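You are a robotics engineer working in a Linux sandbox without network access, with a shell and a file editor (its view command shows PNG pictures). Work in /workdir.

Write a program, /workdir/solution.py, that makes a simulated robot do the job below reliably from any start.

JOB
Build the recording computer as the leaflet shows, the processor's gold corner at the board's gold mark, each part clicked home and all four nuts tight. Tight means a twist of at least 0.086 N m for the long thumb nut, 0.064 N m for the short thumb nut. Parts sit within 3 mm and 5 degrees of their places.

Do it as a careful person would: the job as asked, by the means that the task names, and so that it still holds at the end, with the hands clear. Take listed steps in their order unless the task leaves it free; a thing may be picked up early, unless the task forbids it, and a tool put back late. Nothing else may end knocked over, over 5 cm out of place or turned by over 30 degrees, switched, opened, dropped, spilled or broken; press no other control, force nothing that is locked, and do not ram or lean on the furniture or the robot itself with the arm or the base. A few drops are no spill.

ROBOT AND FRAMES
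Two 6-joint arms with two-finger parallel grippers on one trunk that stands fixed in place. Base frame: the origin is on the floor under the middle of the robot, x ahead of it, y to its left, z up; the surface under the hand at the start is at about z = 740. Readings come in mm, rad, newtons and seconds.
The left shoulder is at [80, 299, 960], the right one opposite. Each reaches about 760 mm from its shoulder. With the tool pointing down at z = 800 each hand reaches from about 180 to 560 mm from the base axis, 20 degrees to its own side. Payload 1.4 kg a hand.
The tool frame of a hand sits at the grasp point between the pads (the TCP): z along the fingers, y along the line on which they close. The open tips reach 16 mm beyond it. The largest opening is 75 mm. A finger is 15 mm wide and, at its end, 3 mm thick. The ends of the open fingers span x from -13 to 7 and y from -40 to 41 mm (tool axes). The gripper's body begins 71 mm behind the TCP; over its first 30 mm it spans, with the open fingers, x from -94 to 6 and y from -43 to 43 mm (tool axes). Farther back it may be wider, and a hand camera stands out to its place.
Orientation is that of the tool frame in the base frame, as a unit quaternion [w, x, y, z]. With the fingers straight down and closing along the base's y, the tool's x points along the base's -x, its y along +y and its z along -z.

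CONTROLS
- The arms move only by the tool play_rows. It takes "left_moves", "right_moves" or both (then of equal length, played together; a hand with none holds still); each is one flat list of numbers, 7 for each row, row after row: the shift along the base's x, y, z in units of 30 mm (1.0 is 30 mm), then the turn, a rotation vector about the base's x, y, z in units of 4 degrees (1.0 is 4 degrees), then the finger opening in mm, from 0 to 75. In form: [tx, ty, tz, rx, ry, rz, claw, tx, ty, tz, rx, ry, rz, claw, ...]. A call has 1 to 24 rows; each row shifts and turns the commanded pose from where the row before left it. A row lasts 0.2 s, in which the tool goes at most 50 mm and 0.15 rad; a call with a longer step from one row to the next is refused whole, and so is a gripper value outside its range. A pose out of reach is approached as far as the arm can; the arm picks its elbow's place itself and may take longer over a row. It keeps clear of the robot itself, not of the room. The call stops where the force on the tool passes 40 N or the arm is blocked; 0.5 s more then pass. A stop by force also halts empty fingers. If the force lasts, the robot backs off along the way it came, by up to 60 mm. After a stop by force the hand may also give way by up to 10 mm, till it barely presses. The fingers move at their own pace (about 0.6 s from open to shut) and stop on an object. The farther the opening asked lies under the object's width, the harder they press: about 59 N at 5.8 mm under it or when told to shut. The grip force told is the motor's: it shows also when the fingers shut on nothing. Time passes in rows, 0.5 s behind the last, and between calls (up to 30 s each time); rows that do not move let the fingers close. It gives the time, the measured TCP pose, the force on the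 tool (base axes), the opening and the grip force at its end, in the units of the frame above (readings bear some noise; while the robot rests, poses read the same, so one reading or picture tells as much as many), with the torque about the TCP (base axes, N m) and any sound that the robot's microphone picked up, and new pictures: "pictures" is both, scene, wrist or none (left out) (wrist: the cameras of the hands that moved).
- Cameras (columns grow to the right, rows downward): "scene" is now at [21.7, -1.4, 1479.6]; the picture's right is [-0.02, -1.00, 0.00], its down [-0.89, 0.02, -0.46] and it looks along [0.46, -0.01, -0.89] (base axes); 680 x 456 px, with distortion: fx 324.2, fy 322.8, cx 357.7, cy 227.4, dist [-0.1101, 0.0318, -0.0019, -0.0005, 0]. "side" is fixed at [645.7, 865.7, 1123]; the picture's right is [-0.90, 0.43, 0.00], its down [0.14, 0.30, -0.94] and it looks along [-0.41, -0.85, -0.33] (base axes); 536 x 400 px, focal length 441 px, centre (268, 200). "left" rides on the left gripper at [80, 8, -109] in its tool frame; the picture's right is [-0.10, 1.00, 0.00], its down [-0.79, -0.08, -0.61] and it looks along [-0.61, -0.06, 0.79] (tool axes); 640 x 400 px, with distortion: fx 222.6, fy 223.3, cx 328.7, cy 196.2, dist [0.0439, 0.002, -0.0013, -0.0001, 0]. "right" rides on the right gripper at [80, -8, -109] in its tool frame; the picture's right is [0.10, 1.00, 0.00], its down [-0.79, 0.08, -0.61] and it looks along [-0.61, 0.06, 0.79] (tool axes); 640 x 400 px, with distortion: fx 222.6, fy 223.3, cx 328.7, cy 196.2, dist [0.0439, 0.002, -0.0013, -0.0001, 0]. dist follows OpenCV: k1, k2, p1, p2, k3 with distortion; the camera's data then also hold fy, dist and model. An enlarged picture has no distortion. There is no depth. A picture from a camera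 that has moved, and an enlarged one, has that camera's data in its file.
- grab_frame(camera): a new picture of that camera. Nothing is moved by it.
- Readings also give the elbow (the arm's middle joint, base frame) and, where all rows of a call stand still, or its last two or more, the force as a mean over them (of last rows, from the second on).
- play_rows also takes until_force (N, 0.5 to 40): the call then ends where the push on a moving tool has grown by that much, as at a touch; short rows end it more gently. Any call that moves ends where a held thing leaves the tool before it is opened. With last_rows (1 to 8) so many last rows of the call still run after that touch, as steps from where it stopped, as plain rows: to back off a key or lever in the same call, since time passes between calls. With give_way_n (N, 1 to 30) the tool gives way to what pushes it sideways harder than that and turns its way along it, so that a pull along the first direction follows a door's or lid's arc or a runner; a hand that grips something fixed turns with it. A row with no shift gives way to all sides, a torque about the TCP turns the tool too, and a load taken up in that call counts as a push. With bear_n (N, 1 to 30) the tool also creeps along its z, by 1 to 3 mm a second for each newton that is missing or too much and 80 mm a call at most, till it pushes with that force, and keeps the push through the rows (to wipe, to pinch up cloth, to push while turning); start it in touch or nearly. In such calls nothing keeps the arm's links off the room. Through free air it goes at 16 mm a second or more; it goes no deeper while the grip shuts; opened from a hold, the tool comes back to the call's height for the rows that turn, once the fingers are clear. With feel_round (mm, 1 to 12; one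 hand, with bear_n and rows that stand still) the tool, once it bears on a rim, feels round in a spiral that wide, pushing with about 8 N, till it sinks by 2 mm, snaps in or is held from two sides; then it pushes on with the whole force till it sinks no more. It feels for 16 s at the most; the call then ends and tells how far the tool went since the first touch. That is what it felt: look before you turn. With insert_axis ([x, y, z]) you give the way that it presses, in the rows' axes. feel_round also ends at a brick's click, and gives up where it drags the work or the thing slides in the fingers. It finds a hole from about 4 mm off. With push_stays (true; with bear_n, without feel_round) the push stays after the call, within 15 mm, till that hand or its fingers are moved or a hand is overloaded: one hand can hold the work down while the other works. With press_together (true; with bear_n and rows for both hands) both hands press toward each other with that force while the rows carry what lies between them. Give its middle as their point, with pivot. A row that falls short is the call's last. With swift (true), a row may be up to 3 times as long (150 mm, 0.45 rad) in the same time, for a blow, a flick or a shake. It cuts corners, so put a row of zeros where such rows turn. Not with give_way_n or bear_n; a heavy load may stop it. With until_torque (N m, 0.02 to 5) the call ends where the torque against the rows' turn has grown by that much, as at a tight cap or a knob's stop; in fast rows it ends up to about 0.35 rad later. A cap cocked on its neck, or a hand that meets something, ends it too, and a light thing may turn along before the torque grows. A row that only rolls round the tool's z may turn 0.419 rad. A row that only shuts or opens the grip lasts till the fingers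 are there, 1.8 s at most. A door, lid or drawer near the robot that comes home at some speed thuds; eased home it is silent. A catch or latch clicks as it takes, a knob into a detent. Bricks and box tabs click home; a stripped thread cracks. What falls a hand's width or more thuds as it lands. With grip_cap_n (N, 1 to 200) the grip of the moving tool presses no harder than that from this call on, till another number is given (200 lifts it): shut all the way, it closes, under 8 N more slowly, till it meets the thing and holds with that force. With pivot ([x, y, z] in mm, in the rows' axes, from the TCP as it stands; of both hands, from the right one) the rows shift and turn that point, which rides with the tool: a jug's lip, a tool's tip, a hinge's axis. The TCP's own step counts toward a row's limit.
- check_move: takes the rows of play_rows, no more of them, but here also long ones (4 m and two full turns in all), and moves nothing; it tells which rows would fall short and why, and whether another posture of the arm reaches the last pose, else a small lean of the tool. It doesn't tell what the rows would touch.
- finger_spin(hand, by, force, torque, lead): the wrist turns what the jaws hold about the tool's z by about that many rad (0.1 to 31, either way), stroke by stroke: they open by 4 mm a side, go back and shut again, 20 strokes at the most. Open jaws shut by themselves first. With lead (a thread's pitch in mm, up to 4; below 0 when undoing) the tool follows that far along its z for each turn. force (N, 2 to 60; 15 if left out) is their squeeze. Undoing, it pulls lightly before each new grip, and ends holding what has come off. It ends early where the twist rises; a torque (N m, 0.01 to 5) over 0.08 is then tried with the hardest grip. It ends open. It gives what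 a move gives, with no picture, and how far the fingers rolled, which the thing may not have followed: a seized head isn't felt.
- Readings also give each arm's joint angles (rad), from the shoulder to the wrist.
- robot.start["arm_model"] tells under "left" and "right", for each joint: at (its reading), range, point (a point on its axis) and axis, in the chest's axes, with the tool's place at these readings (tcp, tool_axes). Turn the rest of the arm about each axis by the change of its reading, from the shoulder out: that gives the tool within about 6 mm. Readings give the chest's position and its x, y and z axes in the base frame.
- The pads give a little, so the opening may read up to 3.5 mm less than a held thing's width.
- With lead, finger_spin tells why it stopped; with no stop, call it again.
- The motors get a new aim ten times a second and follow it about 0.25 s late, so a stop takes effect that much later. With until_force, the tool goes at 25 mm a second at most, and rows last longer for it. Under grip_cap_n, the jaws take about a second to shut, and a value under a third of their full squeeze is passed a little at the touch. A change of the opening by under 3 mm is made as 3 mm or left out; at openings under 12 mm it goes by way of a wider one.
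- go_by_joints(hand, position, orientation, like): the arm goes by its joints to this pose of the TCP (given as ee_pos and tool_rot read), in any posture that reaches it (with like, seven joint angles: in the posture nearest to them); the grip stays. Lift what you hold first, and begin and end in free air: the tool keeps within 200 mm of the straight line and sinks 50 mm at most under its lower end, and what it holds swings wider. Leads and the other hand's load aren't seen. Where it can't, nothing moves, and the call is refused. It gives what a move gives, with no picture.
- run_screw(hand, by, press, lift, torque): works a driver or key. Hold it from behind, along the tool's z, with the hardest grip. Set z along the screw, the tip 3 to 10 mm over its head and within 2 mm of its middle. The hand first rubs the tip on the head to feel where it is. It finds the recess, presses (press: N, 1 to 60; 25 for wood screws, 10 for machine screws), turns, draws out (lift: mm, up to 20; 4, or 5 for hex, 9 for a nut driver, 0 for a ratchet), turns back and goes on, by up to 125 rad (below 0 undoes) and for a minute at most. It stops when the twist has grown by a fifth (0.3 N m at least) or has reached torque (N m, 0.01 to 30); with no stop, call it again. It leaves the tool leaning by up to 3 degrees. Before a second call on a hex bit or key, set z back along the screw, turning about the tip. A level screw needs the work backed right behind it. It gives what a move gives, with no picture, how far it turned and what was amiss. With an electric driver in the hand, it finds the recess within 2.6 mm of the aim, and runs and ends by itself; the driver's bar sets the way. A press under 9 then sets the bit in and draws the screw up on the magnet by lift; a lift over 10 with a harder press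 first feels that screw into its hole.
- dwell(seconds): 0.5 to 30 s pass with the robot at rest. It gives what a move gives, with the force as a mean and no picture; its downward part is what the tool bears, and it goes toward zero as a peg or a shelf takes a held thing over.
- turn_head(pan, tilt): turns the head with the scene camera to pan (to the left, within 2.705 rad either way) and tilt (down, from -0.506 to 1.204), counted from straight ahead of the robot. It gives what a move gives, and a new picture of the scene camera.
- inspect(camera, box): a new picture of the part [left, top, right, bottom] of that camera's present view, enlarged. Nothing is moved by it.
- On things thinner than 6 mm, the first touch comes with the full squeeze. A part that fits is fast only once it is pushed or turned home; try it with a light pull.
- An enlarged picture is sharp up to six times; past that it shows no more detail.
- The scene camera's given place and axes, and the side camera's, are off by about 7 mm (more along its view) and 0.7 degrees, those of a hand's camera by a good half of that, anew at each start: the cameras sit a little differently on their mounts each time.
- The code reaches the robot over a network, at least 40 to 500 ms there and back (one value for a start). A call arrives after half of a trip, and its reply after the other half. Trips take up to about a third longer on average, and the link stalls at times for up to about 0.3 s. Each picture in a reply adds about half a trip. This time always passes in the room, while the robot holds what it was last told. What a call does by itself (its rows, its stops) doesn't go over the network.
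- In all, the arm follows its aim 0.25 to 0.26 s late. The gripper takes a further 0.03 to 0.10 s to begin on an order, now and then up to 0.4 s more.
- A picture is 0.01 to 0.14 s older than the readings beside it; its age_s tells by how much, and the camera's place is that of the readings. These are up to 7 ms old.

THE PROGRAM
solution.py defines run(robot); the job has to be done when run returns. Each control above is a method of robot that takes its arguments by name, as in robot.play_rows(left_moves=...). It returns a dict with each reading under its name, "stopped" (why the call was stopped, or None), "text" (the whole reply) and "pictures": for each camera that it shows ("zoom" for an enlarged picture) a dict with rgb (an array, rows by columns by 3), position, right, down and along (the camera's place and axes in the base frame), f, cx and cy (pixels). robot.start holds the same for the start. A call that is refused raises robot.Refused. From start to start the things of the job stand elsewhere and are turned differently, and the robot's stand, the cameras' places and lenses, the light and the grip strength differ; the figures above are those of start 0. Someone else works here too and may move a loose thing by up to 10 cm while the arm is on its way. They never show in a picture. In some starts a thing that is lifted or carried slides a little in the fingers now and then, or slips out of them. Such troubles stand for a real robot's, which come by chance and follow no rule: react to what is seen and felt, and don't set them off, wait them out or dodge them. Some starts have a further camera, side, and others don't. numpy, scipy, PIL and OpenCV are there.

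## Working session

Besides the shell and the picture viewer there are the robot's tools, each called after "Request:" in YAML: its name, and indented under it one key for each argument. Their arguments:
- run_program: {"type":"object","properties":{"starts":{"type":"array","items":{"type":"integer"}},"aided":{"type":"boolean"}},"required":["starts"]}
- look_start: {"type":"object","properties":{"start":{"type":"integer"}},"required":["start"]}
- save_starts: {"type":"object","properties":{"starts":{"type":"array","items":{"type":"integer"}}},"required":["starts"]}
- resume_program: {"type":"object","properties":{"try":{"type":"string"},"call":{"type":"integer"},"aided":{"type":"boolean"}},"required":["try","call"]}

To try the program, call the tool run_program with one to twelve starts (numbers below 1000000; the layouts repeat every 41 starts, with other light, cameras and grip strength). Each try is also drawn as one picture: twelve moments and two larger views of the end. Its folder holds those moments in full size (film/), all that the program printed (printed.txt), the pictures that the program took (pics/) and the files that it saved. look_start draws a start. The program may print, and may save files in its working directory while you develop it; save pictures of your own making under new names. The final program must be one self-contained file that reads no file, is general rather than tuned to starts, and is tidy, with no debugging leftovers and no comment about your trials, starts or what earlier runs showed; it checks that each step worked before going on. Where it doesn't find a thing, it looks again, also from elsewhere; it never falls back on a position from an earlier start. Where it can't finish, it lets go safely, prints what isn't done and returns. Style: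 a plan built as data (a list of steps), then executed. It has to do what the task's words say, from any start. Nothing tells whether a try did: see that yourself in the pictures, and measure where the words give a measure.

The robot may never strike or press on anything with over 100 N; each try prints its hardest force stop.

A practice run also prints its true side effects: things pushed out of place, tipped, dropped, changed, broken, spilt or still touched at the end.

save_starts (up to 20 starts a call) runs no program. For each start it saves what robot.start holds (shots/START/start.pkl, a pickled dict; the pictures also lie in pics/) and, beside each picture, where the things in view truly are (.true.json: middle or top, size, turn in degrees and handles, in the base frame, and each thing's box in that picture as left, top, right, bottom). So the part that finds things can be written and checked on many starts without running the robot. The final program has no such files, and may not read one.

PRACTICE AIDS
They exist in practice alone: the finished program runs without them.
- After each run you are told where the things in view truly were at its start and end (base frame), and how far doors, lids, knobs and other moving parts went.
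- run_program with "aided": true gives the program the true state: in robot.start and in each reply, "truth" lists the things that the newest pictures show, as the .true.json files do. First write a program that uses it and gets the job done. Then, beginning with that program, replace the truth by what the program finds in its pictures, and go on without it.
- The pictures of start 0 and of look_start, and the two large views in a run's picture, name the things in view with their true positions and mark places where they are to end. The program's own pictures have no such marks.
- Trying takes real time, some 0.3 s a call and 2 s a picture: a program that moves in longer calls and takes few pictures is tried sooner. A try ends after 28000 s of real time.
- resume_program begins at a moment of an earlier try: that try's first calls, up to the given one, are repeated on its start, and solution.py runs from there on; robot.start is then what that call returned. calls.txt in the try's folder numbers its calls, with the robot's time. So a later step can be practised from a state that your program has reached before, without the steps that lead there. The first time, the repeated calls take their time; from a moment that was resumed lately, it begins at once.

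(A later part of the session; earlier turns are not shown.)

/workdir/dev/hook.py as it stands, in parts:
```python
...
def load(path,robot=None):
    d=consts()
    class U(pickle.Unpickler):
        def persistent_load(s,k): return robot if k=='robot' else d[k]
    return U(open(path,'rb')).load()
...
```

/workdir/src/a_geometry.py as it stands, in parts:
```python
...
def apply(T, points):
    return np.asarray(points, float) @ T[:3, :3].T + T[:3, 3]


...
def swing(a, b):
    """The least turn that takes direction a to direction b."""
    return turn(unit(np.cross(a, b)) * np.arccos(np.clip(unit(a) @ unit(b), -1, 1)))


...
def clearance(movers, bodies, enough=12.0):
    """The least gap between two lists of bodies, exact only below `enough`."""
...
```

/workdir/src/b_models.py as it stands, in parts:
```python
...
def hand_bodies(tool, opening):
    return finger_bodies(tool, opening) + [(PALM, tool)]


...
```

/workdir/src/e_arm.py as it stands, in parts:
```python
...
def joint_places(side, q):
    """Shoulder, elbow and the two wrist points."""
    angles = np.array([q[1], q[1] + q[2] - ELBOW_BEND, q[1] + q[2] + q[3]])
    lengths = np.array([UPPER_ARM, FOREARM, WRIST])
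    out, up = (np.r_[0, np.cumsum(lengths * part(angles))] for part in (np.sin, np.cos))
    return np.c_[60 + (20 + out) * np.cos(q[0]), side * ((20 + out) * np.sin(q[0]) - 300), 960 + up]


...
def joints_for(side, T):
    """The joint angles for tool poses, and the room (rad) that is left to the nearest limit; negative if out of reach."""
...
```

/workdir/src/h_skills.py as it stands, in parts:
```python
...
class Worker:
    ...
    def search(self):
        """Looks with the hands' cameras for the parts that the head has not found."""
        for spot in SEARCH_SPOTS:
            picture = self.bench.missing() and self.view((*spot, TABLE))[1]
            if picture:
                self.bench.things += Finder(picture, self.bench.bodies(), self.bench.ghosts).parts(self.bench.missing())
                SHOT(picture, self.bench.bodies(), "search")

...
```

```bash
cd /workdir && cat src/h_skills.py; cat exp/probe.py; ls runs/031_start*; cat runs/031_start4/out.txt | head -70
```

```text
from g_planning import *

CALIBRATION_VIEWS = [(0.5, 0, (330, 330, 950)), (-0.5, 0.3, (420, 400, 930)), (1.2, 0, (360, 200, 930)), (0.5, 0, (330, 330, 950))]
SEARCH_SPOTS = [(175, y) for y in (-330, -150, -500, 330, 500, 100)] + list(itertools.product((380, 590), (-400, 400, 0)))
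PITCH = 0.7         # mm that a nut sinks in a turn
FIRM = 27.0         # N with which a part is pushed till it clicks
GENTLE = 9.0        # N with which a part without a catch is pushed down


# ---------------------------------------------------------------- what the hands can do

class Worker:
    """Moves, takes, seats and tightens, and checks each of these."""

    def __init__(self, robot, kinds):
        self.rig = Rig(robot)
        self.bench = Bench(self.rig, kinds)
        self.spoiled = []           # arms and tool poses with which something went wrong in the present step
        self.attempt = None         # the arm and tool pose that are being tried

    # moving

    @staticmethod
    def parking(arm):
        return downward(-0.3 * arm.side, 0, (200, -560 * arm.side, 1000))

    def other(self, arm):
        return self.rig.arms[arm is self.rig.arms[0]]

    def check(self, arm, reply, target=None):
        """Makes sure that a move has kept the held thing and has arrived."""
        if arm.held and not arm.has_hold():
            raise Astray(f"the {arm.held.kind.name} has left the hand")
        if target is not None and (reply["stopped"] or np.dot(apart(arm.pose, target), (1, 3)) > 18):
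            raise Trouble(f"the {arm.hand} arm did not get there: {reply['stopped']}")

    def move(self, arm, target, pace=8.0, mm=None):
        """A short, straight move; it ends within so many mm if these are given."""
        self.check(arm, arm.go(target, pace), target)
        if mm:
            arm.settle(target, mm)

    def travel(self, arm, target, opening=None, alone=True):
        """Goes to a pose on a way clear of all things; the other arm makes room first."""
        other = self.other(arm)
        if alone and not other.held:
            self.park(other)
        arm.command, arm.trail = arm.reading, np.zeros(6)
        arm.opening = arm.opening if opening is None else opening
        way = find_way(arm, target, self.bench.bodies(arm.held) + other.bodies(other.pose))
        LOG(" travel", arm.hand, len(way), target[:3, 3], "tilt %.0f" % np.degrees(np.arccos(np.clip(-target[2, 2], -1, 1))))
        self.check(arm, arm.play([tool_pose(arm.side, q) for q in way]), target)

    def park(self, arm):
        if apart(arm.pose, self.parking(arm))[0] > 45:
            self.travel(arm, self.parking(arm), alone=False)

    # looking

    def prepare(self):
        """Clears the head's view, surveys the table and teaches each arm where it truly is."""
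        for arm in self.rig.arms:
            arm.go(self.parking(arm), 36)
        self.bench.survey()
        for arm in self.rig.arms:
            for count, (yaw, tilt, (x, y, z)) in enumerate(CALIBRATION_VIEWS):
                self.travel(arm, downward(yaw * arm.side, tilt, (x, -y * arm.side, z)))
                if not count:
                    arm.find_mount()
                self.bench.look(arm)
        self.search()

    def survey(self):
        for arm in self.rig.arms:
            self.park(arm)
        self.bench.survey()

    def view(self, point):
        """Takes a hand's camera to a point. Gives the arm and its picture."""
        found = viewpoint(self.bench, np.array(point, float))
        if not found:
            return None, None
        self.travel(*found, 75)
        return found[0], self.bench.look(found[0])

    def search(self):
        """Looks with the hands' cameras for the parts that the head has not found."""
        for spot in SEARCH_SPOTS:
            picture = self.bench.missing() and self.view((*spot, TABLE))[1]
            if picture:
                self.bench.things += Finder(picture, self.bench.bodies(), self.bench.ghosts).parts(self.bench.missing())
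                SHOT(picture, self.bench.bodies(), "search")

    def sight(self, arm, thing, mm):
        """Finds a resting thing precisely with a hand's camera, and gives its pose."""
        picture = self.bench.look(arm)
        if not self.bench.sight(arm, thing, mm):
            found = self.bench.seek(picture, thing)
            trouble = Trouble if found and norm(found.middle - thing.middle) < 15 else Astray
            raise trouble(f"the {thing.kind.name} is not as it was seen")
        return thing.pose

    # taking and putting

    def take(self, thing, stance, grasp, planner):
        """Takes a thing, from its rest or from the other hand, with the tool at a pose in the thing's frame."""
        arm, giver, pose = stance.arm, self.bench.holder(), thing.pose
        self.attempt = arm, stance.tool
        self.travel(arm, stance.away(1.5 * HOVER if giver else HOVER) @ pose @ grasp, opening_for(stance.grasp, 6 if giver else 4))
        for mm, doubt in ((14, 5), (0, 1.5)):
            pose = self.bench.sight_held(arm, giver, pose, doubt) if giver else self.sight(arm, thing, doubt)
            actual = Stance(arm, stance.grasp, pose, grasp @ inv(stance.grasp.pose))
            if not giver and (arm.calibration.room(actual.tool) < 0 or np.isinf(planner.tightness(actual, least=-1))):
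                raise Trouble(f"the {thing.kind.name} needs another grasp")
            self.move(arm, stance.away(mm) @ actual.tool, 6, 0.7 + mm / 20)
        arm.grip(0)
        LOG(" grip", arm.hand, arm.width, stance.grasp.width, "F", arm.read("force"), ST(pose @ grasp, arm.pose))
        if not -3.8 < arm.width - stance.grasp.width < 1.5:
            self.let_go(arm, opening_for(stance.grasp), stance.away(HOVER))
            raise Astray(f"the {thing.kind.name} was not caught")
        centred = shift(z=-12) @ inv(grasp)
        arm.hold = shift(z=12) @ nudged(centred, step_to(centred, shift(z=-12) @ inv(arm.pose) @ pose) * (0, 1, 0, 1, 0, 1))
        arm.held, arm.grasped = thing, (arm.hold, 1.0 if giver or thing.rest.mm > 2 else 0.15, arm.width)
        if giver:
            self.let_go(giver, min(giver.width + 12, 75), shift(*-1.5 * HOVER * giver.pose[:3, 2]))
            self.park(giver)
        else:
            self.move(arm, stance.away(HOVER) @ arm.pose)
        self.check(arm, None)
        self.bench.check_hold(arm, [arm.close_up(thing.surround(8))])

    def let_go(self, arm, opening, retreat):
        """Opens the fingers and makes a move away."""
        arm.held = None
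        arm.grip(opening)
        self.move(arm, retreat @ arm.pose)

    def put_down(self, arm, place):
        """Sets the held thing down on the table, turned as in a pose."""
        thing = arm.held
        place = shift(z=TABLE - apply(place, thing.kind.shape.wire)[:, 2].min()) @ place
        self.attempt = arm, place @ inv(arm.hold)
        self.travel(arm, shift(z=HOVER) @ place @ inv(arm.hold))
        self.bench.look(arm)
        self.bench.check_hold(arm, [arm.close_up(thing.surround(8))])
        self.move(arm, shift(z=4) @ place @ inv(arm.hold), 8, 1.0)
        self.check(arm, arm.go(shift(z=-0.5) @ place @ inv(arm.hold), 1.5, until_force=12))
        self.let_go(arm, min(arm.width + 9, 75), shift(z=HOVER))
        thing.eye = thing.middle + Z
        thing.rest = min((rest for rest in thing.kind.rests if rest.height == 0), key=lambda rest: place[2, :3] @ rest.down,
                         default=thing.rest)
        thing.pose = thing.settled()

    def lay_aside(self, arm):
        """Puts the held thing down wherever that can be done."""
        thing = arm.held
        obstacles = self.bench.bodies(thing) + SURROUNDINGS
        for tilt, yaw, spot in itertools.product((0, 0.3, 0.6), (0, 0.8, -0.8), free_spots(self.bench, thing)):
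            place = downward(yaw, tilt, (*spot, 0)) @ arm.hold
            place = shift(z=TABLE - apply(place, thing.kind.shape.wire)[:, 2].min()) @ place
            tool = place @ inv(arm.hold)
            if arm.calibration.room(tool) > 0.1 and clearance(arm.bodies(tool, 75), obstacles, 1) > 0:
                return self.put_down(arm, place)
        raise Trouble(f"there is no room for the {thing.kind.name}")

    def choose(self, step):
        """The part for a step, its planner and the stances by which it gets to its seat."""
        holder, seat = self.bench.holder(), self.bench.frame.pose @ step.seat
        things = [holder.held] if holder else [t for t in self.bench.things if t.kind is step.kind and t.seat is None]
        if not things:
            self.search()
            raise (Astray if step.kind in self.bench.missing() else Trouble)(f"no {step.kind.name} was in sight")
        best = np.inf, None
        for thing in sorted(things, key=lambda thing: norm(thing.middle - seat[:3, 3])):
            planner = Planner(self.bench, thing, seat, step.rise, self.spoiled)
            cost, stances = planner.route(holder) if best[0] > 2.5 else (np.inf, None)
            best = (cost, (thing, planner, stances)) if cost < best[0] else best
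        LOG("route %.1f" % best[0], best[1] and [s.arm.hand[0] + "a" * s.in_air + "%.0f" % np.degrees(np.arccos(np.clip(-s.tool[2, 2], -1, 1))) for s in best[1][2]])
        if best[1]:
            return best[1]
        if holder:
            self.lay_aside(holder)
        else:
            arm, _ = self.view(things[0].middle)
            if arm:
                self.sight(arm, things[0], 5)
        raise Trouble(f"the {step.kind.name} cannot be brought to its place as it lies")

    def fetch(self, step):
        """Gets the part for a step into the hand that will seat it. Gives that arm and the part's pose in the frame."""
        thing, planner, stances = self.choose(step)
        frame, planned = self.bench.frame.pose, thing.pose
        for take, put in zip(stances[::2], stances[1::2]):
            grasp = inv(planned) @ take.tool
            if take.arm.held is not thing:
                self.take(thing, take, grasp, planner)
            planned = put.tool @ inv(grasp)
            self.attempt = put.arm, put.tool
            if put is stances[-1]:
                return put.arm, inv(frame) @ planned
            if put.in_air:
                self.travel(put.arm, planned @ inv(put.arm.hold))
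            else:
                self.put_down(put.arm, planned)
                thing.pose = planned = put.place
                thing.rest = min((rest for rest in thing.kind.rests if rest.height == 0), key=lambda rest: planned[2, :3] @ rest.down)

    # seating

    def align(self, arm, seat, rise):
        """Brings the held part just over its seat. Gives the seat's pose as that arm sees it."""
        thing = arm.held
        foot = thing.kind.shape.wire
        self.bench.follow_frame()
        self.travel(arm, shift(z=rise + HOVER) @ self.bench.frame.pose @ seat @ inv(arm.hold))
        for _ in range(5):
            pictures, frame = self.bench.views(arm, np.vstack([thing.surround(6), thing.surround(2, self.bench.frame.pose @ seat)]))
            self.bench.check_hold(arm, pictures)
            target = shift(z=rise + 3) @ frame @ seat
            miss = norm((apply(thing.pose, foot) - apply(target, foot)) * (1, 1, 0.4), axis=1).max()
            LOG("  miss %.2f" % miss, ST(target, thing.pose))
            if arm.calibration.room(target @ inv(arm.hold)) < 0:
                raise Trouble(f"the {thing.kind.name} has turned in the hand")
            if miss > 2.5:
                self.move(arm, target @ inv(arm.hold), 6, 0.8)
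            else:
                arm.settle(target @ inv(arm.hold), 0.5)
                break
        return frame @ seat

    def lower(self, arm, goal, step):
        """Lowers the held part into its seat, feeling round where it meets a rim; True if it got down."""
        level = goal @ inv(arm.hold)
        for feel in (False, True):
            if feel:
                arm.feel(3)
            self.check(arm, arm.go(shift(z=-1.5) @ level, 2, until_force=12))
            height = arm.pose[2, 3] - level[2, 3]
            LOG(" lower", feel, "h %.1f" % height, "F", arm.read("force"), ST(level, arm.pose), self.rig.sounds)
            if height < (3.5 if step.clicks else min(0.4 * (step.rise - step.thread), 3.5)):
                return True
        return False

    def press(self, arm, goal, most):
        """Pushes the held part straight down ever harder, till it clicks or so many newtons bear on it."""
        level, force = goal @ inv(arm.hold), np.zeros(3)
        level = shift(z=max(arm.pose[2, 3] - level[2, 3] - 1, 0)) @ level
        for _ in range(16):
            felt, clicked = arm.read("force"), "snap" in self.rig.sounds
            force += np.r_[0.5 * (felt - np.clip(felt, -3, 3))[:2], -3.5]
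            reply = arm.follow([level], force=force)
            LOG("  press", force, arm.read("force"), ST(goal @ inv(arm.hold), arm.pose), self.rig.sounds, reply["stopped"])
            if clicked or reply["stopped"] or min(felt[2], arm.read("force")[2]) > most:
                break
        level = shift(z=0.5) @ goal @ inv(arm.hold) if "snap" in self.rig.sounds else level
        self.check(arm, arm.play([arm.command_for(level, force * share * (not reply["stopped"])) for share in (0.7, 0.4, 0.15, 0)]))

    def fit(self, step):
        """Fetches a part and seats it; a nut is only put on its stud."""
        arm, seat = self.fetch(step)
        thing, rested = arm.held, shift(z=step.thread)
        for tries in range(3):
            goal = rested @ self.align(arm, seat, step.rise)
            self.rig.sounds = ""
            down = self.lower(arm, goal, step)
            if down and not step.thread:
                self.press(arm, goal, FIRM if step.clicks else GENTLE)
            if "snap" in self.rig.sounds or down and not step.clicks:
                break
            self.move(arm, shift(z=step.rise + 12) @ goal @ inv(arm.hold), 4)
            arm.grasped = arm.hold, 1.0, arm.grasped[2]
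        else:
            raise Trouble(f"the {thing.kind.name} does not go home")
        self.let_go(arm, min(arm.grasped[2] + 8, 75), shift(z=HOVER))
        thing.seat, thing.pose = rested @ seat, self.bench.frame.pose @ rested @ seat
        self.bench.follow_frame()
        self.confirm(arm, thing, step)

    def confirm(self, arm, thing, step):
        """Checks by eye that a part that has been let go sits in its seat; if not, it counts as loose again."""
        off = self.bench.measure(arm, thing, thing.seat, 1.5, 1.5)
        if off is None:
            self.bench.things.remove(thing)
            raise Astray(f"the {thing.kind.name} is not in its seat")
        lean = np.degrees(np.arccos(min(off[2, 2], 1)))
        if norm(off[:2, 3]) > 2 + step.clicks or off[2, 3] > (3 if step.clicks or step.thread else 1.6) or lean > 4:
            thing.pose, thing.seat, thing.eye = thing.pose @ off, None, thing.middle + Z
            thing.rest = Rest(-Z, thing.pose[2, 3] - TABLE, 2, 2.5)
            raise Trouble(f"the {thing.kind.name} sits askew")

    # screwing

    def stroke(self, arm, poses, axis, squeeze):
        """Turns a nut once through the poses and comes back with open fingers. True if they slipped on it."""
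        arm.grip(0, squeeze)
        if not 15 < arm.width < 21.5:
            self.let_go(arm, 28, shift(z=HOVER))
            raise Astray("the nut is not between the fingers")
        reply = arm.follow(poses[1:])
        twist = arm.read("wrist_torque")[2] + np.cross(arm.pose[:3, 3] - axis, arm.read("force"))[2] / 1000
        reached = int(np.argmin([apart(arm.pose, pose)[1] for pose in poses]))
        LOG("  stroke %.2f" % twist, "F", arm.read("force"), arm.width, ST(poses[reached], arm.pose), self.rig.sounds, reply["stopped"])
        arm.grip(28)
        self.check(arm, arm.follow(poses[reached::-1]), poses[0])
        return twist > 0.005 * squeeze or "left the tool" in str(reply["stopped"])

    def tighten(self, step):
        """Screws a nut down till the fingers slip on it, and checks that it has sunk onto its seat."""
        nut = next((thing for thing in self.bench.things if thing.kind is step.kind and thing.seat is not None
                    and apart(thing.seat, step.seat)[0] < 12), None)
        if not nut:
            self.fit(step)
            return self.tighten(step)
        self.bench.follow_frame()
        frame, seat = self.bench.frame.pose, step.seat
        found = Planner(self.bench, nut, frame @ seat, 0, self.spoiled).stroke()
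        if not found:
            raise Trouble("there is no room to turn the nut")
        (stance, span), height = found, nut.seat[2, 3] - seat[2, 3]
        arm, self.attempt = stance.arm, (stance.arm, stance.tool)
        arc = [inv(frame) @ about((frame @ seat)[:3, 3], turn(Z * -a)) @ stance.tool
               for a in np.linspace(0, span, math.ceil(span / 0.14) + 1)]
        LOG("strokes", arm.hand, round(np.degrees(span)), height)
        self.travel(arm, shift(z=HOVER) @ frame @ arc[0], 28)
        for _ in range(3):
            frame = self.bench.views(arm, nut.surround(15))[1]
            self.move(arm, frame @ arc[0], 6, 1.0)
            arm.trail = np.zeros(6)
            turns, slips = 0.0, []
            while turns < max(height, 0) / PITCH + 2.5 and sum(slips[-3:]) < 2:
                slips.append(self.stroke(arm, [frame @ tool for tool in arc], (frame @ seat)[:3, 3], step.squeeze))
                turns += span / (2 * PI)
            self.move(arm, shift(z=HOVER) @ arm.pose)
            self.bench.follow_frame()
            nut.seat = shift(z=max(height - turns * PITCH, 0) / 2) @ seat
            nut.pose = self.bench.frame.pose @ nut.seat
            off = self.bench.measure(arm, nut, seat, 0.3, (0.2, 0.2, 2.5))
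            if off is None:
                self.bench.things.remove(nut)
                raise Astray("the nut has left its stud")
            if off[2, 3] < 1.2 and (any(slips[-3:]) or height < 1.2):
                nut.seat = seat
                return
            height, nut.seat = off[2, 3], shift(z=off[2, 3]) @ seat
        raise Trouble("the nut does not get tight")

    # coming back from trouble

    def recover(self, trouble):
        """Brings hands and knowledge into a state from which a step can be tried again."""
        self.spoiled += [self.attempt] if self.attempt else []
        self.attempt = None
        for arm in self.rig.arms:
            if arm.held and not arm.has_hold():
                self.bench.things.remove(arm.held)
                arm.held = None
            if not arm.held and arm.opening == 0:
                arm.grip(arm.width + 10)
        if isinstance(trouble, Astray):
            self.survey()
import sys; sys.path.insert(0,'/workdir/src'); sys.path.insert(0,'/workdir/dev')
from hook import *
from g_planning import *
import re
def run(robot):
    rig=Rig(robot); s=int(os.getcwd().split('start')[-1]); out=open('out.txt','w')
    def goq(arm,q):
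        a=joints_for(arm.side,arm.reading)[0]; n=max(1,int(abs(q-a).max()/0.08)+1)
        return arm.play([tool_pose(arm.side,a+(q-a)*k/n) for k in range(1,n+1)])
    if s==4:
        arm=rig.arms[0]
        for q3,q5,q6 in ((0.5,1.87,1.67),(0.5,1.57,0),(1.0,1.87,1.67),(1.0,1.57,0),(1.0,1.3,-1.5),(1.0,1.57,2.0)):
            for q4 in (1.3,1.38,1.43,1.47,1.5,1.53,1.3):
                q=np.array([0.2,1.45-q3,q3,q4,q5,q6]); r=goq(arm,q)
                print(q,np.degrees(joints_for(-1,arm.reading)[0]-q).round(1),arm.reading[:3,3].round(),arm.read('force'),arm.read('wrist_torque'),[l for l in r['text'].split('\n') if 'reach' in l],r['stopped'],file=out,flush=True)
        return
    rng=np.random.default_rng(s); data=[]; arm=rig.arms[s%2]; home=arm.command; sd=arm.side
    n=0
    while n<260:
        T=downward(rng.uniform(-1.5,1.5),rng.uniform(0,1.2),(rng.uniform(150,330),-sd*rng.uniform(-150,520),rng.uniform(750,1000)))@turn(Z*rng.uniform(-2,2))
        A=shift(130,0,60)@T
        if min(joints_for(sd,T)[1],joints_for(sd,A)[1])<0.05: continue
        qa,q0=joints_for(sd,A)[0],joints_for(sd,home)[0]
        P=[tool_pose(sd,q0+(qa-q0)*k/6) for k in range(1,7)]+[nudged(A,step_to(A,T)*k/18) for k in range(1,19)]
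        rows=[]
        for a,b in zip([home]+P,P): st=step_to(a,b); rows+=[*st[3:]/30,*st[:3]/rad(4),40]
        try: r=robot.check_move(**{arm.hand+'_moves':[float(v) for v in rows]})
        except robot.Refused as e: print(e,file=out); n+=1; continue
        n+=1; data.append((sd,P,r['text']))
        if n<12: print(r['text'][:900],'\n',file=out)
    pickle.dump(data,open('probe.pkl','wb'))
runs/031_start0:
calls.txt
film
film.png
out.txt
pics
printed.txt
probe.pkl
solution.py

runs/031_start1:
calls.txt
film
film.png
out.txt
pics
printed.txt
probe.pkl
solution.py

runs/031_start4:
calls.txt
film
film.png
out.txt
pics
printed.txt
solution.py
[0.2  0.95 0.5  1.3  1.87 1.67] [-0.1  0.7 -1.3  0.4 -0.1 -0.3] [620. 195. 977.] [-5.6  2.3 -2.4] [-0.03 -0.05 -0.04] [] None
[0.2  0.95 0.5  1.38 1.87 1.67] [-0.2  0.5 -1.   0.3 -0.1 -0.2] [602. 199. 970.] [-0.7 -0.1 -1. ] [-0.05 -0.02 -0.03] [] None
[0.2  0.95 0.5  1.43 1.87 1.67] [-0.1 -0.4  0.7 -0.3 -0.2 -0.2] [588. 201. 967.] [ 6.1 -1.8  2.4] [ 0.04  0.04 -0.02] [] None
[0.2  0.95 0.5  1.47 1.87 1.67] [-0.  -1.   2.  -1.2 -0.2 -0.4] [579. 202. 964.] [ 6.9 -1.8  0.5] [ 0.03  0.06 -0.02] [] None
[0.2  0.95 0.5  1.5  1.87 1.67] [-0.   0.3 -0.6 -3.1 -0.1 -0.1] [587. 200. 966.] [-7.6  2.6 -4.1] [-0.08 -0.39 -0.05] [] None
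[0.2  0.95 0.5  1.53 1.87 1.67] [-0.1 -0.3  0.5 -4.6 -0.1 -0.1] [583. 202. 965.] [-8.2  2.3 -3.3] [-0.11 -0.52 -0.03] [] None
[0.2  0.95 0.5  1.3  1.87 1.67] [-0.1 -0.2  0.4 -0.2 -0.1 -0.1] [618. 195. 977.] [-7.8  1.  -2. ] [-0.02 -0.06  0.04] [] None
[0.2  0.95 0.5  1.3  1.57 0.  ] [-0.  -0.1  0.4 -0.1  0.1 -0. ] [571. 197. 963.] [ 8.2 -1.3  0.9] [0.03 0.03 0.08] [] None
[0.2  0.95 0.5  1.38 1.57 0.  ] [-0.1 -0.2  0.3 -0.6 -0.1 -0. ] [554. 200. 961.] [-5.4  0.7 -1.2] [ 0.02 -0.03  0.03] [] None
[0.2  0.95 0.5  1.43 1.57 0.  ] [-0.  -0.2  0.6 -0.5  0.2  0.1] [541. 203. 959.] [ 7.8 -1.3  0.6] [ 0.04  0.02 -0.02] [] None
[0.2  0.95 0.5  1.47 1.57 0.  ] [ 0.   1.  -2.  -2.4  0.1  0.1] [546. 201. 960.] [-6.6  1.2 -3.7] [-0.1  -0.42 -0.04] [] None
[0.2  0.95 0.5  1.5  1.57 0.  ] [-0.   0.5 -0.9 -3.9 -0.1 -0. ] [542. 202. 958.] [-6.9  0.8 -3.6] [-0.07 -0.51  0.  ] [] None
[0.2  0.95 0.5  1.53 1.57 0.  ] [-0.   0.4 -0.7 -5.3  0.  -0. ] [541. 203. 959.] [ 3.6 -0.2 -1.4] [-0.15 -0.67  0.01] [] None
[0.2  0.95 0.5  1.3  1.57 0.  ] [ 0.   0.5 -0.7  0.5  0.2 -0.1] [571. 196. 962.] [ 1.1 -0.6  0.9] [-0.02 -0.02 -0.05] [] None
[0.2  0.45 1.   1.3  1.87 1.67] [ 0.1 -0.   0.4 -0.2  0.2 -0. ] [ 520.  213. 1059.] [ 4.4 -1.7  2.9] [ 0.    0.06 -0.04] [] None
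[0.2  0.45 1.   1.38 1.87 1.67] [-0.1 -0.2  0.6 -0.5 -0.1 -0. ] [ 503.  218. 1053.] [-6.   0.5 -3. ] [ 0.03 -0.04  0.  ] [] None
[0.2  0.45 1.   1.43 1.87 1.67] [-0.2 -0.3  0.6 -0.4 -0.1 -0.1] [ 491.  221. 1050.] [-5.7  1.7 -3.5] [ 0.   -0.1  -0.01] [] None
[0.2  0.45 1.   1.47 1.87 1.67] [ 0.  -0.2  0.3 -0.2  0.1 -0. ] [ 482.  222. 1048.] [-3.9  1.2 -1.9] [ 0.   -0.02  0.02] [] None
[0.2  0.45 1.   1.5  1.87 1.67] [ 0.  -0.4  0.9 -0.7  0.1 -0. ] [ 475.  223. 1045.] [ 3.1 -0.9  1.8] [0.02 0.01 0.  ] [] None
[0.2  0.45 1.   1.53 1.87 1.67] [-0.1 -0.3  0.4 -0.7  0.  -0.1] [ 469.  225. 1046.] [ 3.4 -0.4  2.1] [ 0.04 -0.04  0.04] [] None
[0.2  0.45 1.   1.3  1.87 1.67] [-0.  -0.1  0.1  0.2 -0.   0. ] [ 520.  214. 1062.] [ 5.4 -2.2  2.7] [-0.02  0.04  0.02] [] None
[0.2  0.45 1.   1.3  1.57 0.  ] [ 0.1 -0.2  0.4 -0.3  0.4  0.3] [ 473.  216. 1047.] [-1.2  0.5 -1.1] [0.   0.   0.06] [] None
[0.2  0.45 1.   1.38 1.57 0.  ] [-0.  -0.3  0.4 -0.5  0.2  0.1] [ 455.  220. 1045.] [-1.4 -0.4 -0.7] [-0.01 -0.03  0.05] [] None
[0.2  0.45 1.   1.43 1.57 0.  ] [ 0.2  0.1 -0.3  0.1  0.3  0.1] [ 443.  222. 1044.] [ 3.8 -0.9  1.5] [-0.03  0.02  0.  ] [] None
[0.2  0.45 1.   1.47 1.57 0.  ] [ 0.2  0.3 -0.5  0.3  0.3  0.3] [ 433.  223. 1043.] [1.8 0.3 1.6] [-0.02 -0.02 -0.04] [] None
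[0.2  0.45 1.   1.5  1.57 0.  ] [-0.  -0.4  0.8 -0.7 -0.1  0.1] [ 426.  226. 1042.] [ 4.4 -0.4  1.6] [-0.02  0.    0.01] [] None
[0.2  0.45 1.   1.53 1.57 0.  ] [ 0.1 -0.2  0.3 -1.   0.2  0.1] [ 422.  226. 1042.] [ 1.6 -1.   1.6] [-0.05 -0.08 -0.03] [] None
[0.2  0.45 1.   1.3  1.57 0.  ] [ 0.2 -0.4  0.4  0.2  0.4  0.2] [ 471.  216. 1048.] [-5.6  1.9 -3.3] [-0.02 -0.03  0.03] [] None
[ 0.2   0.45  1.    1.3   1.3  -1.5 ] [ 0.2 -0.3  0.6 -0.2  0.4  0.2] [ 511.  206. 1057.] [ 5.6 -0.9  2.5] [ 0.04  0.01 -0.01] [] None
[ 0.2   0.45  1.    1.38  1.3  -1.5 ] [ 0.1 -0.3  0.7 -0.4  0.1  0.2] [ 493.  209. 1051.] [-5.2  1.  -3.6] [ 0.07 -0.07 -0.03] [] None
[ 0.2   0.45  1.    1.43  1.3  -1.5 ] [ 0.2 -0.6  1.1 -0.8  0.1  0.2] [ 482.  211. 1048.] [ 6.3 -0.2  2.9] [-0.01  0.05 -0.01] [] None
[ 0.2   0.45  1.    1.47  1.3  -1.5 ] [ 0.1 -0.8  1.6 -1.   0.1  0.2] [ 472.  214. 1044.] [ 5.  -0.7  3.5] [ 0.02  0.02 -0.06] [] None
[ 0.2   0.45  1.    1.5   1.3  -1.5 ] [-0.1 -0.3  0.7 -0.4 -0.1  0.1] [ 465.  216. 1044.] [-4.8  0.2 -3.4] [ 0.03 -0.03  0.05] [] None
[ 0.2   0.45  1.    1.53  1.3  -1.5 ] [ 0.1 -0.6  1.4 -1.2  0.1  0.2] [ 459.  216. 1042.] [ 4.3 -1.2  2.1] [-0.01  0.   -0.04] [] None
[ 0.2   0.45  1.    1.3   1.3  -1.5 ] [-0.1 -0.4  1.  -0.4  0.  -0.2] [ 511.  207. 1056.] [ 6.2 -1.3  3.5] [ 0.01  0.05 -0.03] [] None
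[0.2  0.45 1.   1.3  1.57 2.  ] [-0.  -0.1  0.2 -0.  -0.3 -0.2] [ 521.  165. 1072.] [-5.4  0.5 -3.5] [ 0.01  0.01 -0.04] [] None
[0.2  0.45 1.   1.38 1.57 2.  ] [ 0.  -0.4  0.6 -0.6 -0.2 -0.2] [ 504.  168. 1064.] [ 0.9 -0.3  1.8] [ 0.02 -0.02 -0.02] [] None
[0.2  0.45 1.   1.43 1.57 2.  ] [ 0.1 -0.2  0.5 -0.5  0.  -0.2] [ 494.  170. 1059.] [-3.2  0.4 -2.6] [-0.08 -0.06  0.01] [] None
[0.2  0.45 1.   1.47 1.57 2.  ] [-0.  -0.3  0.6 -0.5 -0.1 -0.1] [ 485.  173. 1056.] [ 4.9 -0.6  2.6] [ 0.03 -0.04 -0.02] [] None
[0.2  0.45 1.   1.5  1.57 2.  ] [-0.  -0.4  0.9 -0.8 -0.2 -0.3] [ 478.  174. 1054.] [-5.2  0.3 -3.3] [ 0.02 -0.06  0.04] [] None
[0.2  0.45 1.   1.53 1.57 2.  ] [-0.1 -0.4  0.8 -1.1 -0.1 -0.2] [ 473.  176. 1053.] [-5.9  0.9 -3.6] [ 0.03 -0.11  0.  ] [] None
[0.2  0.45 1.   1.3  1.57 2.  ] [ 0.  -0.2  0.6 -0.2  0.1 -0.2] [ 521.  165. 1070.] [-5.4  0.5 -3.1] [-0.02 -0.03  0.03] [] None
```

```bash
cd /workdir && head -c 3500 runs/031_start0/out.txt; python - <<'E'
import pickle,re,collections
for s in (0,1):
    d=pickle.load(open(f'runs/031_start{s}/probe.pkl','rb'))
    c=collections.Counter(re.sub(r'[-\d\.]+','N',t)[:260] for _,_,t in d)
    print(len(d))
    for k,v in c.most_common(8): print(v,repr(k))
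E
```

```text
every row is in reach 

every row is in reach 

every row is in reach 

left hand would fall short: row 21, 22, 23, 24 (row 21: the arm would meet the robot's body; short by 9.0 mm and 0.0 rad; no clear posture reaches the last pose from here; it does with the tool turned by [-0.262, 0.454, 0.0] rad about the base axes) 

every row is in reach 

every row is in reach 

every row is in reach 

every row is in reach 

left hand would fall short: row 19, 20, 21, 22, 23, 24 (row 19: the arm would meet the robot's body; short by 9.0 mm and 0.0 rad; no clear posture reaches the last pose from here) 

every row is in reach 

left hand would fall short: row 21, 22, 23, 24 (row 21: the arm would meet the robot's body; short by 7.0 mm and 0.0 rad; no clear posture reaches the last pose from here; it does with the tool turned by [0.087, 0.227, 0.087] rad about the base axes) 

260
191 'every row is in reach'
8 "left hand would fall short: row N, N, N, N (row N: the arm would meet the robot's body; short by N mm and N rad; no clear posture reaches the last pose from here; it does with the tool turned by [N, N, N] rad about the base axes)"
8 "left hand would fall short: row N, N, N, N (row N: the arm would meet the robot's body; short by N mm and N rad; no clear posture reaches the last pose from here)"
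6 "left hand would fall short: row N, N (row N: the arm would meet the robot's body; short by N mm and N rad; no clear posture reaches the last pose from here; it does with the tool turned by [N, N, N] rad about the base axes)"
4 "left hand would fall short: row N, N, N, N, N, N (row N: the arm would meet the robot's body; short by N mm and N rad; no clear posture reaches the last pose from here; it does with the tool turned by [N, N, N] rad about the base axes)"
4 "left hand would fall short: row N, N, N, N, N, N, N (row N: the arm would meet the robot's body; short by N mm and N rad; no clear posture reaches the last pose from here)"
3 "left hand would fall short: row N, N, N, N, N, N, N, N, N (row N: the arm would meet the robot's body; short by N mm and N rad; no clear posture reaches the last pose from here)"
3 "left hand would fall short: row N, N, N, N, N (row N: the arm would meet the robot's body; short by N mm and N rad; no clear posture reaches the last pose from here)"
260
187 'every row is in reach'
11 "right hand would fall short: row N (row N: the arm would meet the robot's body; short by N mm and N rad; no clear posture reaches the last pose from here; it does with the tool turned by [N, N, N] rad about the base axes)"
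8 "right hand would fall short: row N, N (row N: the arm would meet the robot's body; short by N mm and N rad; no clear posture reaches the last pose from here; it does with the tool turned by [N, N, N] rad about the base axes)"
4 "right hand would fall short: row N, N, N, N (row N: the arm would meet the robot's body; short by N mm and N rad; no clear posture reaches the last pose from here; it does with the tool turned by [N, N, N] rad about the base axes)"
4 "right hand would fall short: row N, N, N, N, N, N, N (row N: the arm would meet the robot's body; short by N mm and N rad; no clear posture reaches the last pose from here; it does with the tool turned by [N, N, N] rad about the base axes)"
4 "right hand would fall short: row N, N, N, N, N, N, N, N, N (row N: the arm would meet the robot's body; short by N mm and N rad; no clear posture reaches the last pose from here)"
3 "right hand would fall short: row N, N, N (row N: the arm would meet the robot's body; short by N mm and N rad; no clear posture reaches the last pose from here)"
3 "right hand would fall short: row N, N, N, N, N (row N: the arm would meet the robot's body; short by N mm and N rad; no clear posture reaches the last pose from here)"
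```

```bash
cd /workdir && cat > dev/t_body.py <<'E'
import sys; sys.path.insert(0,'/workdir/src'); sys.path.insert(0,'/workdir/dev')
from g_planning import *
import pickle,re
np.set_printoptions(precision=0,suppress=True,linewidth=200)
rows=[];free=[]
for s in (0,1):
    for sd,P,t in pickle.load(open(f'runs/031_start{s}/probe.pkl','rb')):
        m=re.search(r'row (\d+): the arm would meet the robot',t)
        def bod(T):
            q=joints_for(sd,T)[0]; _,e,w,_=joint_places(sd,q)
            return hand_bodies(T,40)+[(FOREARM_SHAPE,at(swing(Z,e-w),w))]
        if m:
            k=int(m.group(1))-1; T=P[k]; b=bod(T)
            g=[clearance([x],[(TRUNK,np.eye(4))],80) for x in b]
            q=joints_for(sd,T)[0]; pl=joint_places(sd,q)
            rows.append((min(g),sd,k,T[:3,3],pl[3],pl[2],np.array(g),np.degrees(q)))
        elif 'every' in t:
            b=bod(P[-1]); free.append(clearance(b,[(TRUNK,np.eye(4))],80))
        else: print(t)
rows.sort(key=lambda r:-r[0])
for r in rows[:45]: print('%.0f'%r[0],*r[1:])
print(np.percentile([r[0] for r in rows],[0,10,25,50,75,90,100]))
print(np.sort(free)[:60])
E
python dev/t_body.py
```

```text
right hand would fall short: row 7, 8, 9, 10, 11, 12, 13, 14, 15, 16, 17, 18, 19, 20, 21, 22, 23, 24 (row 7: the arm would meet the other arm; short by 6.0 mm and 0.0 rad; another posture of the arm reaches the last pose)
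right hand would fall short: row 6, 7, 8, 9, 10, 11, 12, 13, 14, 15, 16, 17, 18, 19, 20, 21, 22, 23, 24 (row 6: the arm would meet the other arm; short by 93.0 mm and 0.175 rad; another posture of the arm reaches the last pose)
right hand would fall short: row 6, 7, 8, 9, 10, 11, 12, 13, 14, 15, 16, 17, 18, 19, 20, 21, 22, 23, 24 (row 6: the arm would meet the other arm; short by 105.0 mm and 0.175 rad; no clear posture reaches the last pose from here)
right hand would fall short: row 6, 7, 8, 9, 10, 11, 12, 13, 14, 15, 16, 17, 18, 19, 20, 21, 22, 23, 24 (row 6: the arm would meet the other arm; short by 76.0 mm and 0.157 rad; no clear posture reaches the last pose from here; it does with the tool turned by [-0.087, 0.157, -0.192] rad about the base axes)
right hand would fall short: row 6, 7, 8, 9, 10, 11, 12, 13, 14, 15, 16, 17, 18, 19, 20, 21, 22, 23, 24 (row 6: the arm would meet the other arm; short by 74.0 mm and 0.227 rad; no clear posture reaches the last pose from here)
right hand would fall short: row 6, 7, 8, 9, 10, 11, 12, 13, 14, 15, 16, 17, 18, 19, 20, 21, 22, 23, 24 (row 6: the arm would meet the other arm; short by 34.0 mm and 0.07 rad; another posture of the arm reaches the last pose)
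right hand would fall short: row 6, 7, 8, 9, 10, 11, 12, 13, 14, 15, 16, 17, 18, 19, 20, 21, 22, 23, 24 (row 6: the arm would meet the other arm; short by 68.0 mm and 0.14 rad; no clear posture reaches the last pose from here)
80 -1 22 [199. 326. 966.] [ 154.  341. 1132.] [ 124.  328. 1198.] [80 80 80 80] [-23. -48. 138.  64.  74. -18.]
78 1 23 [ 219. -188.  983.] [  96. -124. 1084.] [  96. -124. 1158.] [78. 80. 80. 80.] [ 78. -19. 135.  64. 150.  28.]
78 -1 9 [259. 208. 973.] [ 148.  238. 1100.] [  99.  273. 1143.] [80. 80. 78. 80.] [ 35. -57. 152.  31. 109.  21.]
71 -1 14 [264. 229. 942.] [ 225.  354. 1053.] [ 199.  346. 1121.] [71. 80. 74. 80.] [-18. -26. 147.  37.  40.   6.]
67 -1 12 [248. 271. 930.] [ 202.  355. 1072.] [ 178.  345. 1142.] [72. 70. 67. 80.] [-21. -33. 146.  46.  49. -27.]
64 -1 19 [204. 322. 969.] [ 120.  191. 1042.] [ 133.  168. 1112.] [80. 75. 64. 80.] [ 61. -23. 148.  76. 146.   4.]
64 -1 22 [281. 309. 946.] [ 187.  361. 1081.] [ 142.  339. 1136.] [80. 80. 64. 80.] [-26. -43. 151.  30.  56.  -8.]
58 1 20 [ 216. -270.  989.] [  83. -292. 1096.] [  20. -314. 1127.] [80. 80. 76. 58.] [ 20. -87. 153.  49.  92. -25.]
53 -1 13 [229. 327. 926.] [ 232.  220. 1060.] [ 236.  218. 1134.] [62. 53. 75. 80.] [ 25. -14. 137.  60. 130.  19.]
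50 1 20 [ 177. -391.  957.] [  88. -476. 1077.] [  91. -491. 1149.] [80. 50. 75. 80.] [-81. -15. 134.  73.  49. -13.]
49 1 17 [ 218. -406.  953.] [  69. -471. 1010.] [  70. -485. 1083.] [80. 56. 49. 80.] [-87. -10. 147.  55.  25.   4.]
44 1 22 [ 217. -257.  935.] [ 112. -184. 1051.] [ 107. -196. 1124.] [44. 73. 58. 80.] [ 66. -35. 151.  54. 136.  -8.]
44 1 23 [ 226. -405.  915.] [ 214. -355. 1079.] [ 186. -345. 1147.] [63. 44. 80. 80.] [-20. -31. 144.  43. 109.  14.]
43 1 14 [ 217. -167.  927.] [ 239. -312. 1017.] [ 229. -311. 1090.] [70. 43. 55. 80.] [ -4. -16. 149.  39.  33.   8.]
38 -1 20 [225. 249. 849.] [ 242.  215. 1017.] [ 237.  217. 1090.] [46. 40. 38. 80.] [ 25.  -9. 144.  41. 103.  18.]
31 -1 17 [226. 168. 916.] [  98.  119. 1020.] [  95.  133. 1092.] [64. 31. 31. 80.] [ 78. -15. 148.  36. 148.  15.]
29 1 18 [ 229. -322.  816.] [ 235. -332.  988.] [ 219. -329. 1060.] [42. 34. 29. 80.] [-10. -12. 154.  25.  87.   1.]
29 1 14 [ 241. -331.  849.] [ 232. -229.  988.] [ 225. -232. 1061.] [30. 54. 29. 80.] [ 22.  -8. 151.  31. 125.  -4.]
19 -1 15 [220. 414. 881.] [ 152.  383. 1036.] [ 118.  352. 1094.] [19. 50. 33. 80.] [-42. -46. 161.  26.  88.  22.]
19 1 23 [150.  41. 930.] [  18.   38. 1040.] [  19.   32. 1114.] [29. 43. 19. 80.] [ 97.  18. 108.  49. 154.  61.]
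17 -1 20 [207. 215. 866.] [ 221.  247. 1034.] [ 204.  253. 1106.] [35. 17. 42. 80.] [ 18. -22. 149.  40.  73. -17.]
16 1 23 [ 218. -267.  875.] [ 196. -160. 1007.] [ 203. -152. 1080.] [16. 49. 26. 80.] [ 46.  -5. 143.  49. 123.  -2.]
11 -1 21 [202. 270. 881.] [ 153.  295. 1044.] [ 133.  296. 1115.] [11. 47. 56. 80.] [  3. -49. 157.  56.  97.  96.]
11 1 22 [ 203. -350.  843.] [ 224. -275.  997.] [ 219. -276. 1070.] [11. 30. 13. 80.] [  9. -14. 153.  37. 111. -15.]
11 1 23 [ 157. -193.  893.] [ 194. -178. 1061.] [ 192. -179. 1135.] [11. 11. 80. 80.] [ 42. -18. 139.  57.  90.  17.]
11 -1 20 [196. 333. 891.] [ 141.  334. 1054.] [ 110.  321. 1120.] [11. 43. 59. 80.] [-23. -55. 157.  52.  94.  52.]
10 1 23 [233. -44. 753.] [214. -76. 921.] [ 197. -101.  988.] [18. 74. 10. 51.] [ 55.  21. 143.  -8.  80. -34.]
10 -1 18 [204. 462. 769.] [221. 487. 938.] [ 228.  495. 1011.] [46. 12. 10. 80.] [-49.  18. 138.  33.  74. -85.]
10 1 12 [232.  -7. 816.] [207.  54. 975.] [ 208.   56. 1049.] [12. 69. 10. 80.] [ 67.  34. 100.  47. 102. -16.]
8 -1 17 [218. 482. 819.] [183. 433. 980.] [ 168.  418. 1051.] [51. 11.  8. 80.] [ -47.  -10.  156.   17.   78. -102.]
8 1 22 [ 251. -211.  789.] [ 200. -311.  919.] [ 180. -310.  991.] [15. 63.  8. 74.] [ -5.   1. 170.  -7.  38. -97.]
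8 -1 16 [227. 448. 838.] [147. 494. 983.] [ 142.  484. 1056.] [ 8. 48.  8. 80.] [-66.  -1. 147.  26.  68.  46.]
7 -1 7 [269. -63. 868.] [138. -20. 972.] [ 126.   31. 1024.] [48. 11.  7. 80.] [ 76.  19. 132. -17. 120. -58.]
6 1 20 [218. -54. 804.] [223. -28. 974.] [ 219.  -35. 1047.] [ 8. 58.  6. 80.] [ 59.  21. 122.  31.  89. -15.]
5 -1 20 [206. 450. 798.] [112. 551. 901.] [121. 594. 961.] [34.  5.  6. 80.] [-78.  35. 128.  53.  34. -85.]
5 -1 12 [231. 150. 854.] [158.  85. 996.] [ 156.   89. 1069.] [52.  8.  5. 80.] [ 65.   3. 139.  35. 116. -31.]
5 -1 12 [ 232. -115.  792.] [200. -31. 940.] [180.  16. 992.] [63. 12.  5. 54.] [ 67.  30. 125. -20.  82. -24.]
5 1 15 [ 231. -432.  878.] [  90. -454.  974.] [  84. -420. 1040.] [48.  5.  6. 80.] [-79. -18. 165.   6.  38.  25.]
5 1 21 [208.   4. 839.] [ 210.   49. 1005.] [ 210.   48. 1079.] [ 5. 50. 28. 80.] [ 67.  30. 100.  50.  93.  -9.]
4 -1 13 [242. 269. 887.] [ 158.  199. 1020.] [ 142.  215. 1090.] [45. 40.  4. 80.] [ 46. -31. 157.  36. 140.  41.]
4 1 18 [ 224. -186.  808.] [ 212. -240.  971.] [ 200. -245. 1044.] [54.  7.  4. 80.] [ 21. -11. 159.  22.  89.  91.]
4 1 16 [236.  60. 858.] [136.  -6. 981.] [ 123.  -57. 1033.] [ 4. 36.  5. 80.] [ 76.  13. 138. -15. 106. -57.]
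4 -1 15 [210. 375. 873.] [ 101.  389. 1005.] [  87.  360. 1072.] [ 4. 35. 21. 80.] [-65. -49. 167.  36.  63.  47.]
4 -1 14 [223.  70. 796.] [219. 119. 961.] [ 209.  130. 1033.] [11. 41.  4. 80.] [ 49.   8. 144.  16.  95.  97.]
4 -1 20 [227. 166. 826.] [197. 238. 980.] [ 176.  247. 1050.] [ 6. 55.  4. 80.] [ 25. -20. 162.  19.  87.  99.]
[-32. -19. -12.  -0.   6.  41.  80.]
[-26. -22. -16. -16. -11. -11.  -9.  -9.  -9.  -8.  -8.  -8.  -5.  -5.  -5.  -5.  -3.  -3.  -2.  -1.  -0.  -0.  -0.   0.   1.   1.   1.   2.   2.   2.   3.   3.   3.   3.   3.   4.   4.   4.   4.
   4.   6.   6.   6.   7.   7.   7.   7.   7.   7.   7.   7.   8.   8.   8.   8.   9.   9.   9.   9.   9.]
```

```bash
cd /workdir && cat > dev/t_body2.py <<'E'
import sys; sys.path.insert(0,'/workdir/src'); sys.path.insert(0,'/workdir/dev')
from g_planning import *
import pickle,re
np.set_printoptions(precision=0,suppress=True,linewidth=200)
hit=[];free=[]
def segd(P,a,b):
    t=np.clip((P-a)@(b-a)/((b-a)@(b-a)),0,1); return norm(P-a-t[:,None]*(b-a),axis=1).min()
def feats(sd,T):
    q=joints_for(sd,T)[0]; s,e,w,_=joint_places(sd,q)
    b=hand_bodies(T,40); P=np.vstack([apply(A,sh.wire) for sh,A in b])
    return np.array([clearance(b+[(FOREARM_SHAPE,at(swing(Z,e-w),w))],[(TRUNK,np.eye(4))],80),
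      segd(P,np.array([60,-300*sd,860.]),np.array([60,-300*sd,930.])), segd(P,s,e), segd(P,np.array([0,0,860.]),np.array([0,0,1400.])), np.degrees(q[2]),np.degrees(q[3]), segd(P,s,s+1e-3)])
for s in (0,1):
    for sd,P,t in pickle.load(open(f'runs/031_start{s}/probe.pkl','rb')):
        m=re.search(r'row (\d+): the arm would meet the robot',t)
        if m: hit.append(feats(sd,P[int(m.group(1))-1]))
        elif 'every' in t: free.append(feats(sd,P[-1]))
hit=np.array(hit);free=np.array(free)
print(hit[np.argsort(-hit[:,0])][:32])
for k in (1,2,3,6): print(k,np.sort(free[:,k])[:25])
E
python dev/t_body2.py
```

```text
[[ 80.  79.  24. 309. 138.  64.  52.]
 [ 78.  80.  43.  49. 135.  64.  48.]
 [ 78.  64.  36. 218. 152.  31.  36.]
 [ 71.  67.  34. 275. 147.  37.  34.]
 [ 67.  54.  24. 326. 146.  46.  24.]
 [ 64.  81.   3. 100. 148.  76.  54.]
 [ 64.  62.  32. 322. 151.  30.  32.]
 [ 58.  44.  30. 251. 153.  49.  30.]
 [ 53.  74.  37. 203. 137.  60.  41.]
 [ 50.  97.  25. 333. 134.  73.  63.]
 [ 49.  87.  22. 332. 147.  55.  56.]
 [ 44.  65.  16. 115. 151.  54.  43.]
 [ 44.  66.  35. 305. 144.  43.  35.]
 [ 43.  64.  29. 249. 149.  39.  32.]
 [ 38.  62.  40. 236. 144.  41.  40.]
 [ 31.  60.  32.  55. 148.  36.  32.]
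 [ 29.  43.  36. 299. 154.  25.  36.]
 [ 29.  46.  29. 217. 151.  31.  29.]
 [ 19.  42.  39. 303. 161.  26.  39.]
 [ 19. 258. 231.   3. 108.  49. 242.]
 [ 17.  44.  19. 265. 149.  40.  19.]
 [ 16.  57.  27. 158. 143.  49.  28.]
 [ 11.  77.  53. 212. 157.  56.  53.]
 [ 11.  41.  22. 267. 153.  37.  22.]
 [ 11.  77.  32. 205. 139.  57.  42.]
 [ 11.  68.  45. 237. 157.  52.  45.]
 [ 10. 177. 125. 175. 143.  -8. 153.]
 [ 10. 184. 165. 466. 138.  33. 190.]
 [ 10. 237. 183. 143. 100.  47. 218.]
 [  8. 146. 102. 393. 156.  17. 115.]
 [  8.  88.  64. 258. 170.  -7.  64.]
 [  8. 137. 117. 393. 147.  26. 117.]]
1 [50. 51. 59. 60. 61. 62. 62. 62. 65. 70. 73. 73. 75. 75. 76. 76. 76. 76. 77. 78. 78. 78. 79. 79. 81.]
2 [27. 30. 31. 32. 32. 36. 37. 40. 43. 44. 44. 45. 47. 48. 48. 49. 49. 50. 51. 52. 52. 52. 53. 55. 56.]
3 [ 5.  6.  6.  7. 19. 21. 23. 24. 30. 34. 36. 36. 37. 37. 38. 39. 49. 50. 51. 52. 57. 58. 60. 60. 61.]
6 [32. 41. 44. 44. 44. 47. 47. 48. 49. 50. 50. 52. 53. 54. 57. 57. 57. 58. 58. 58. 58. 58. 59. 60. 60.]
```

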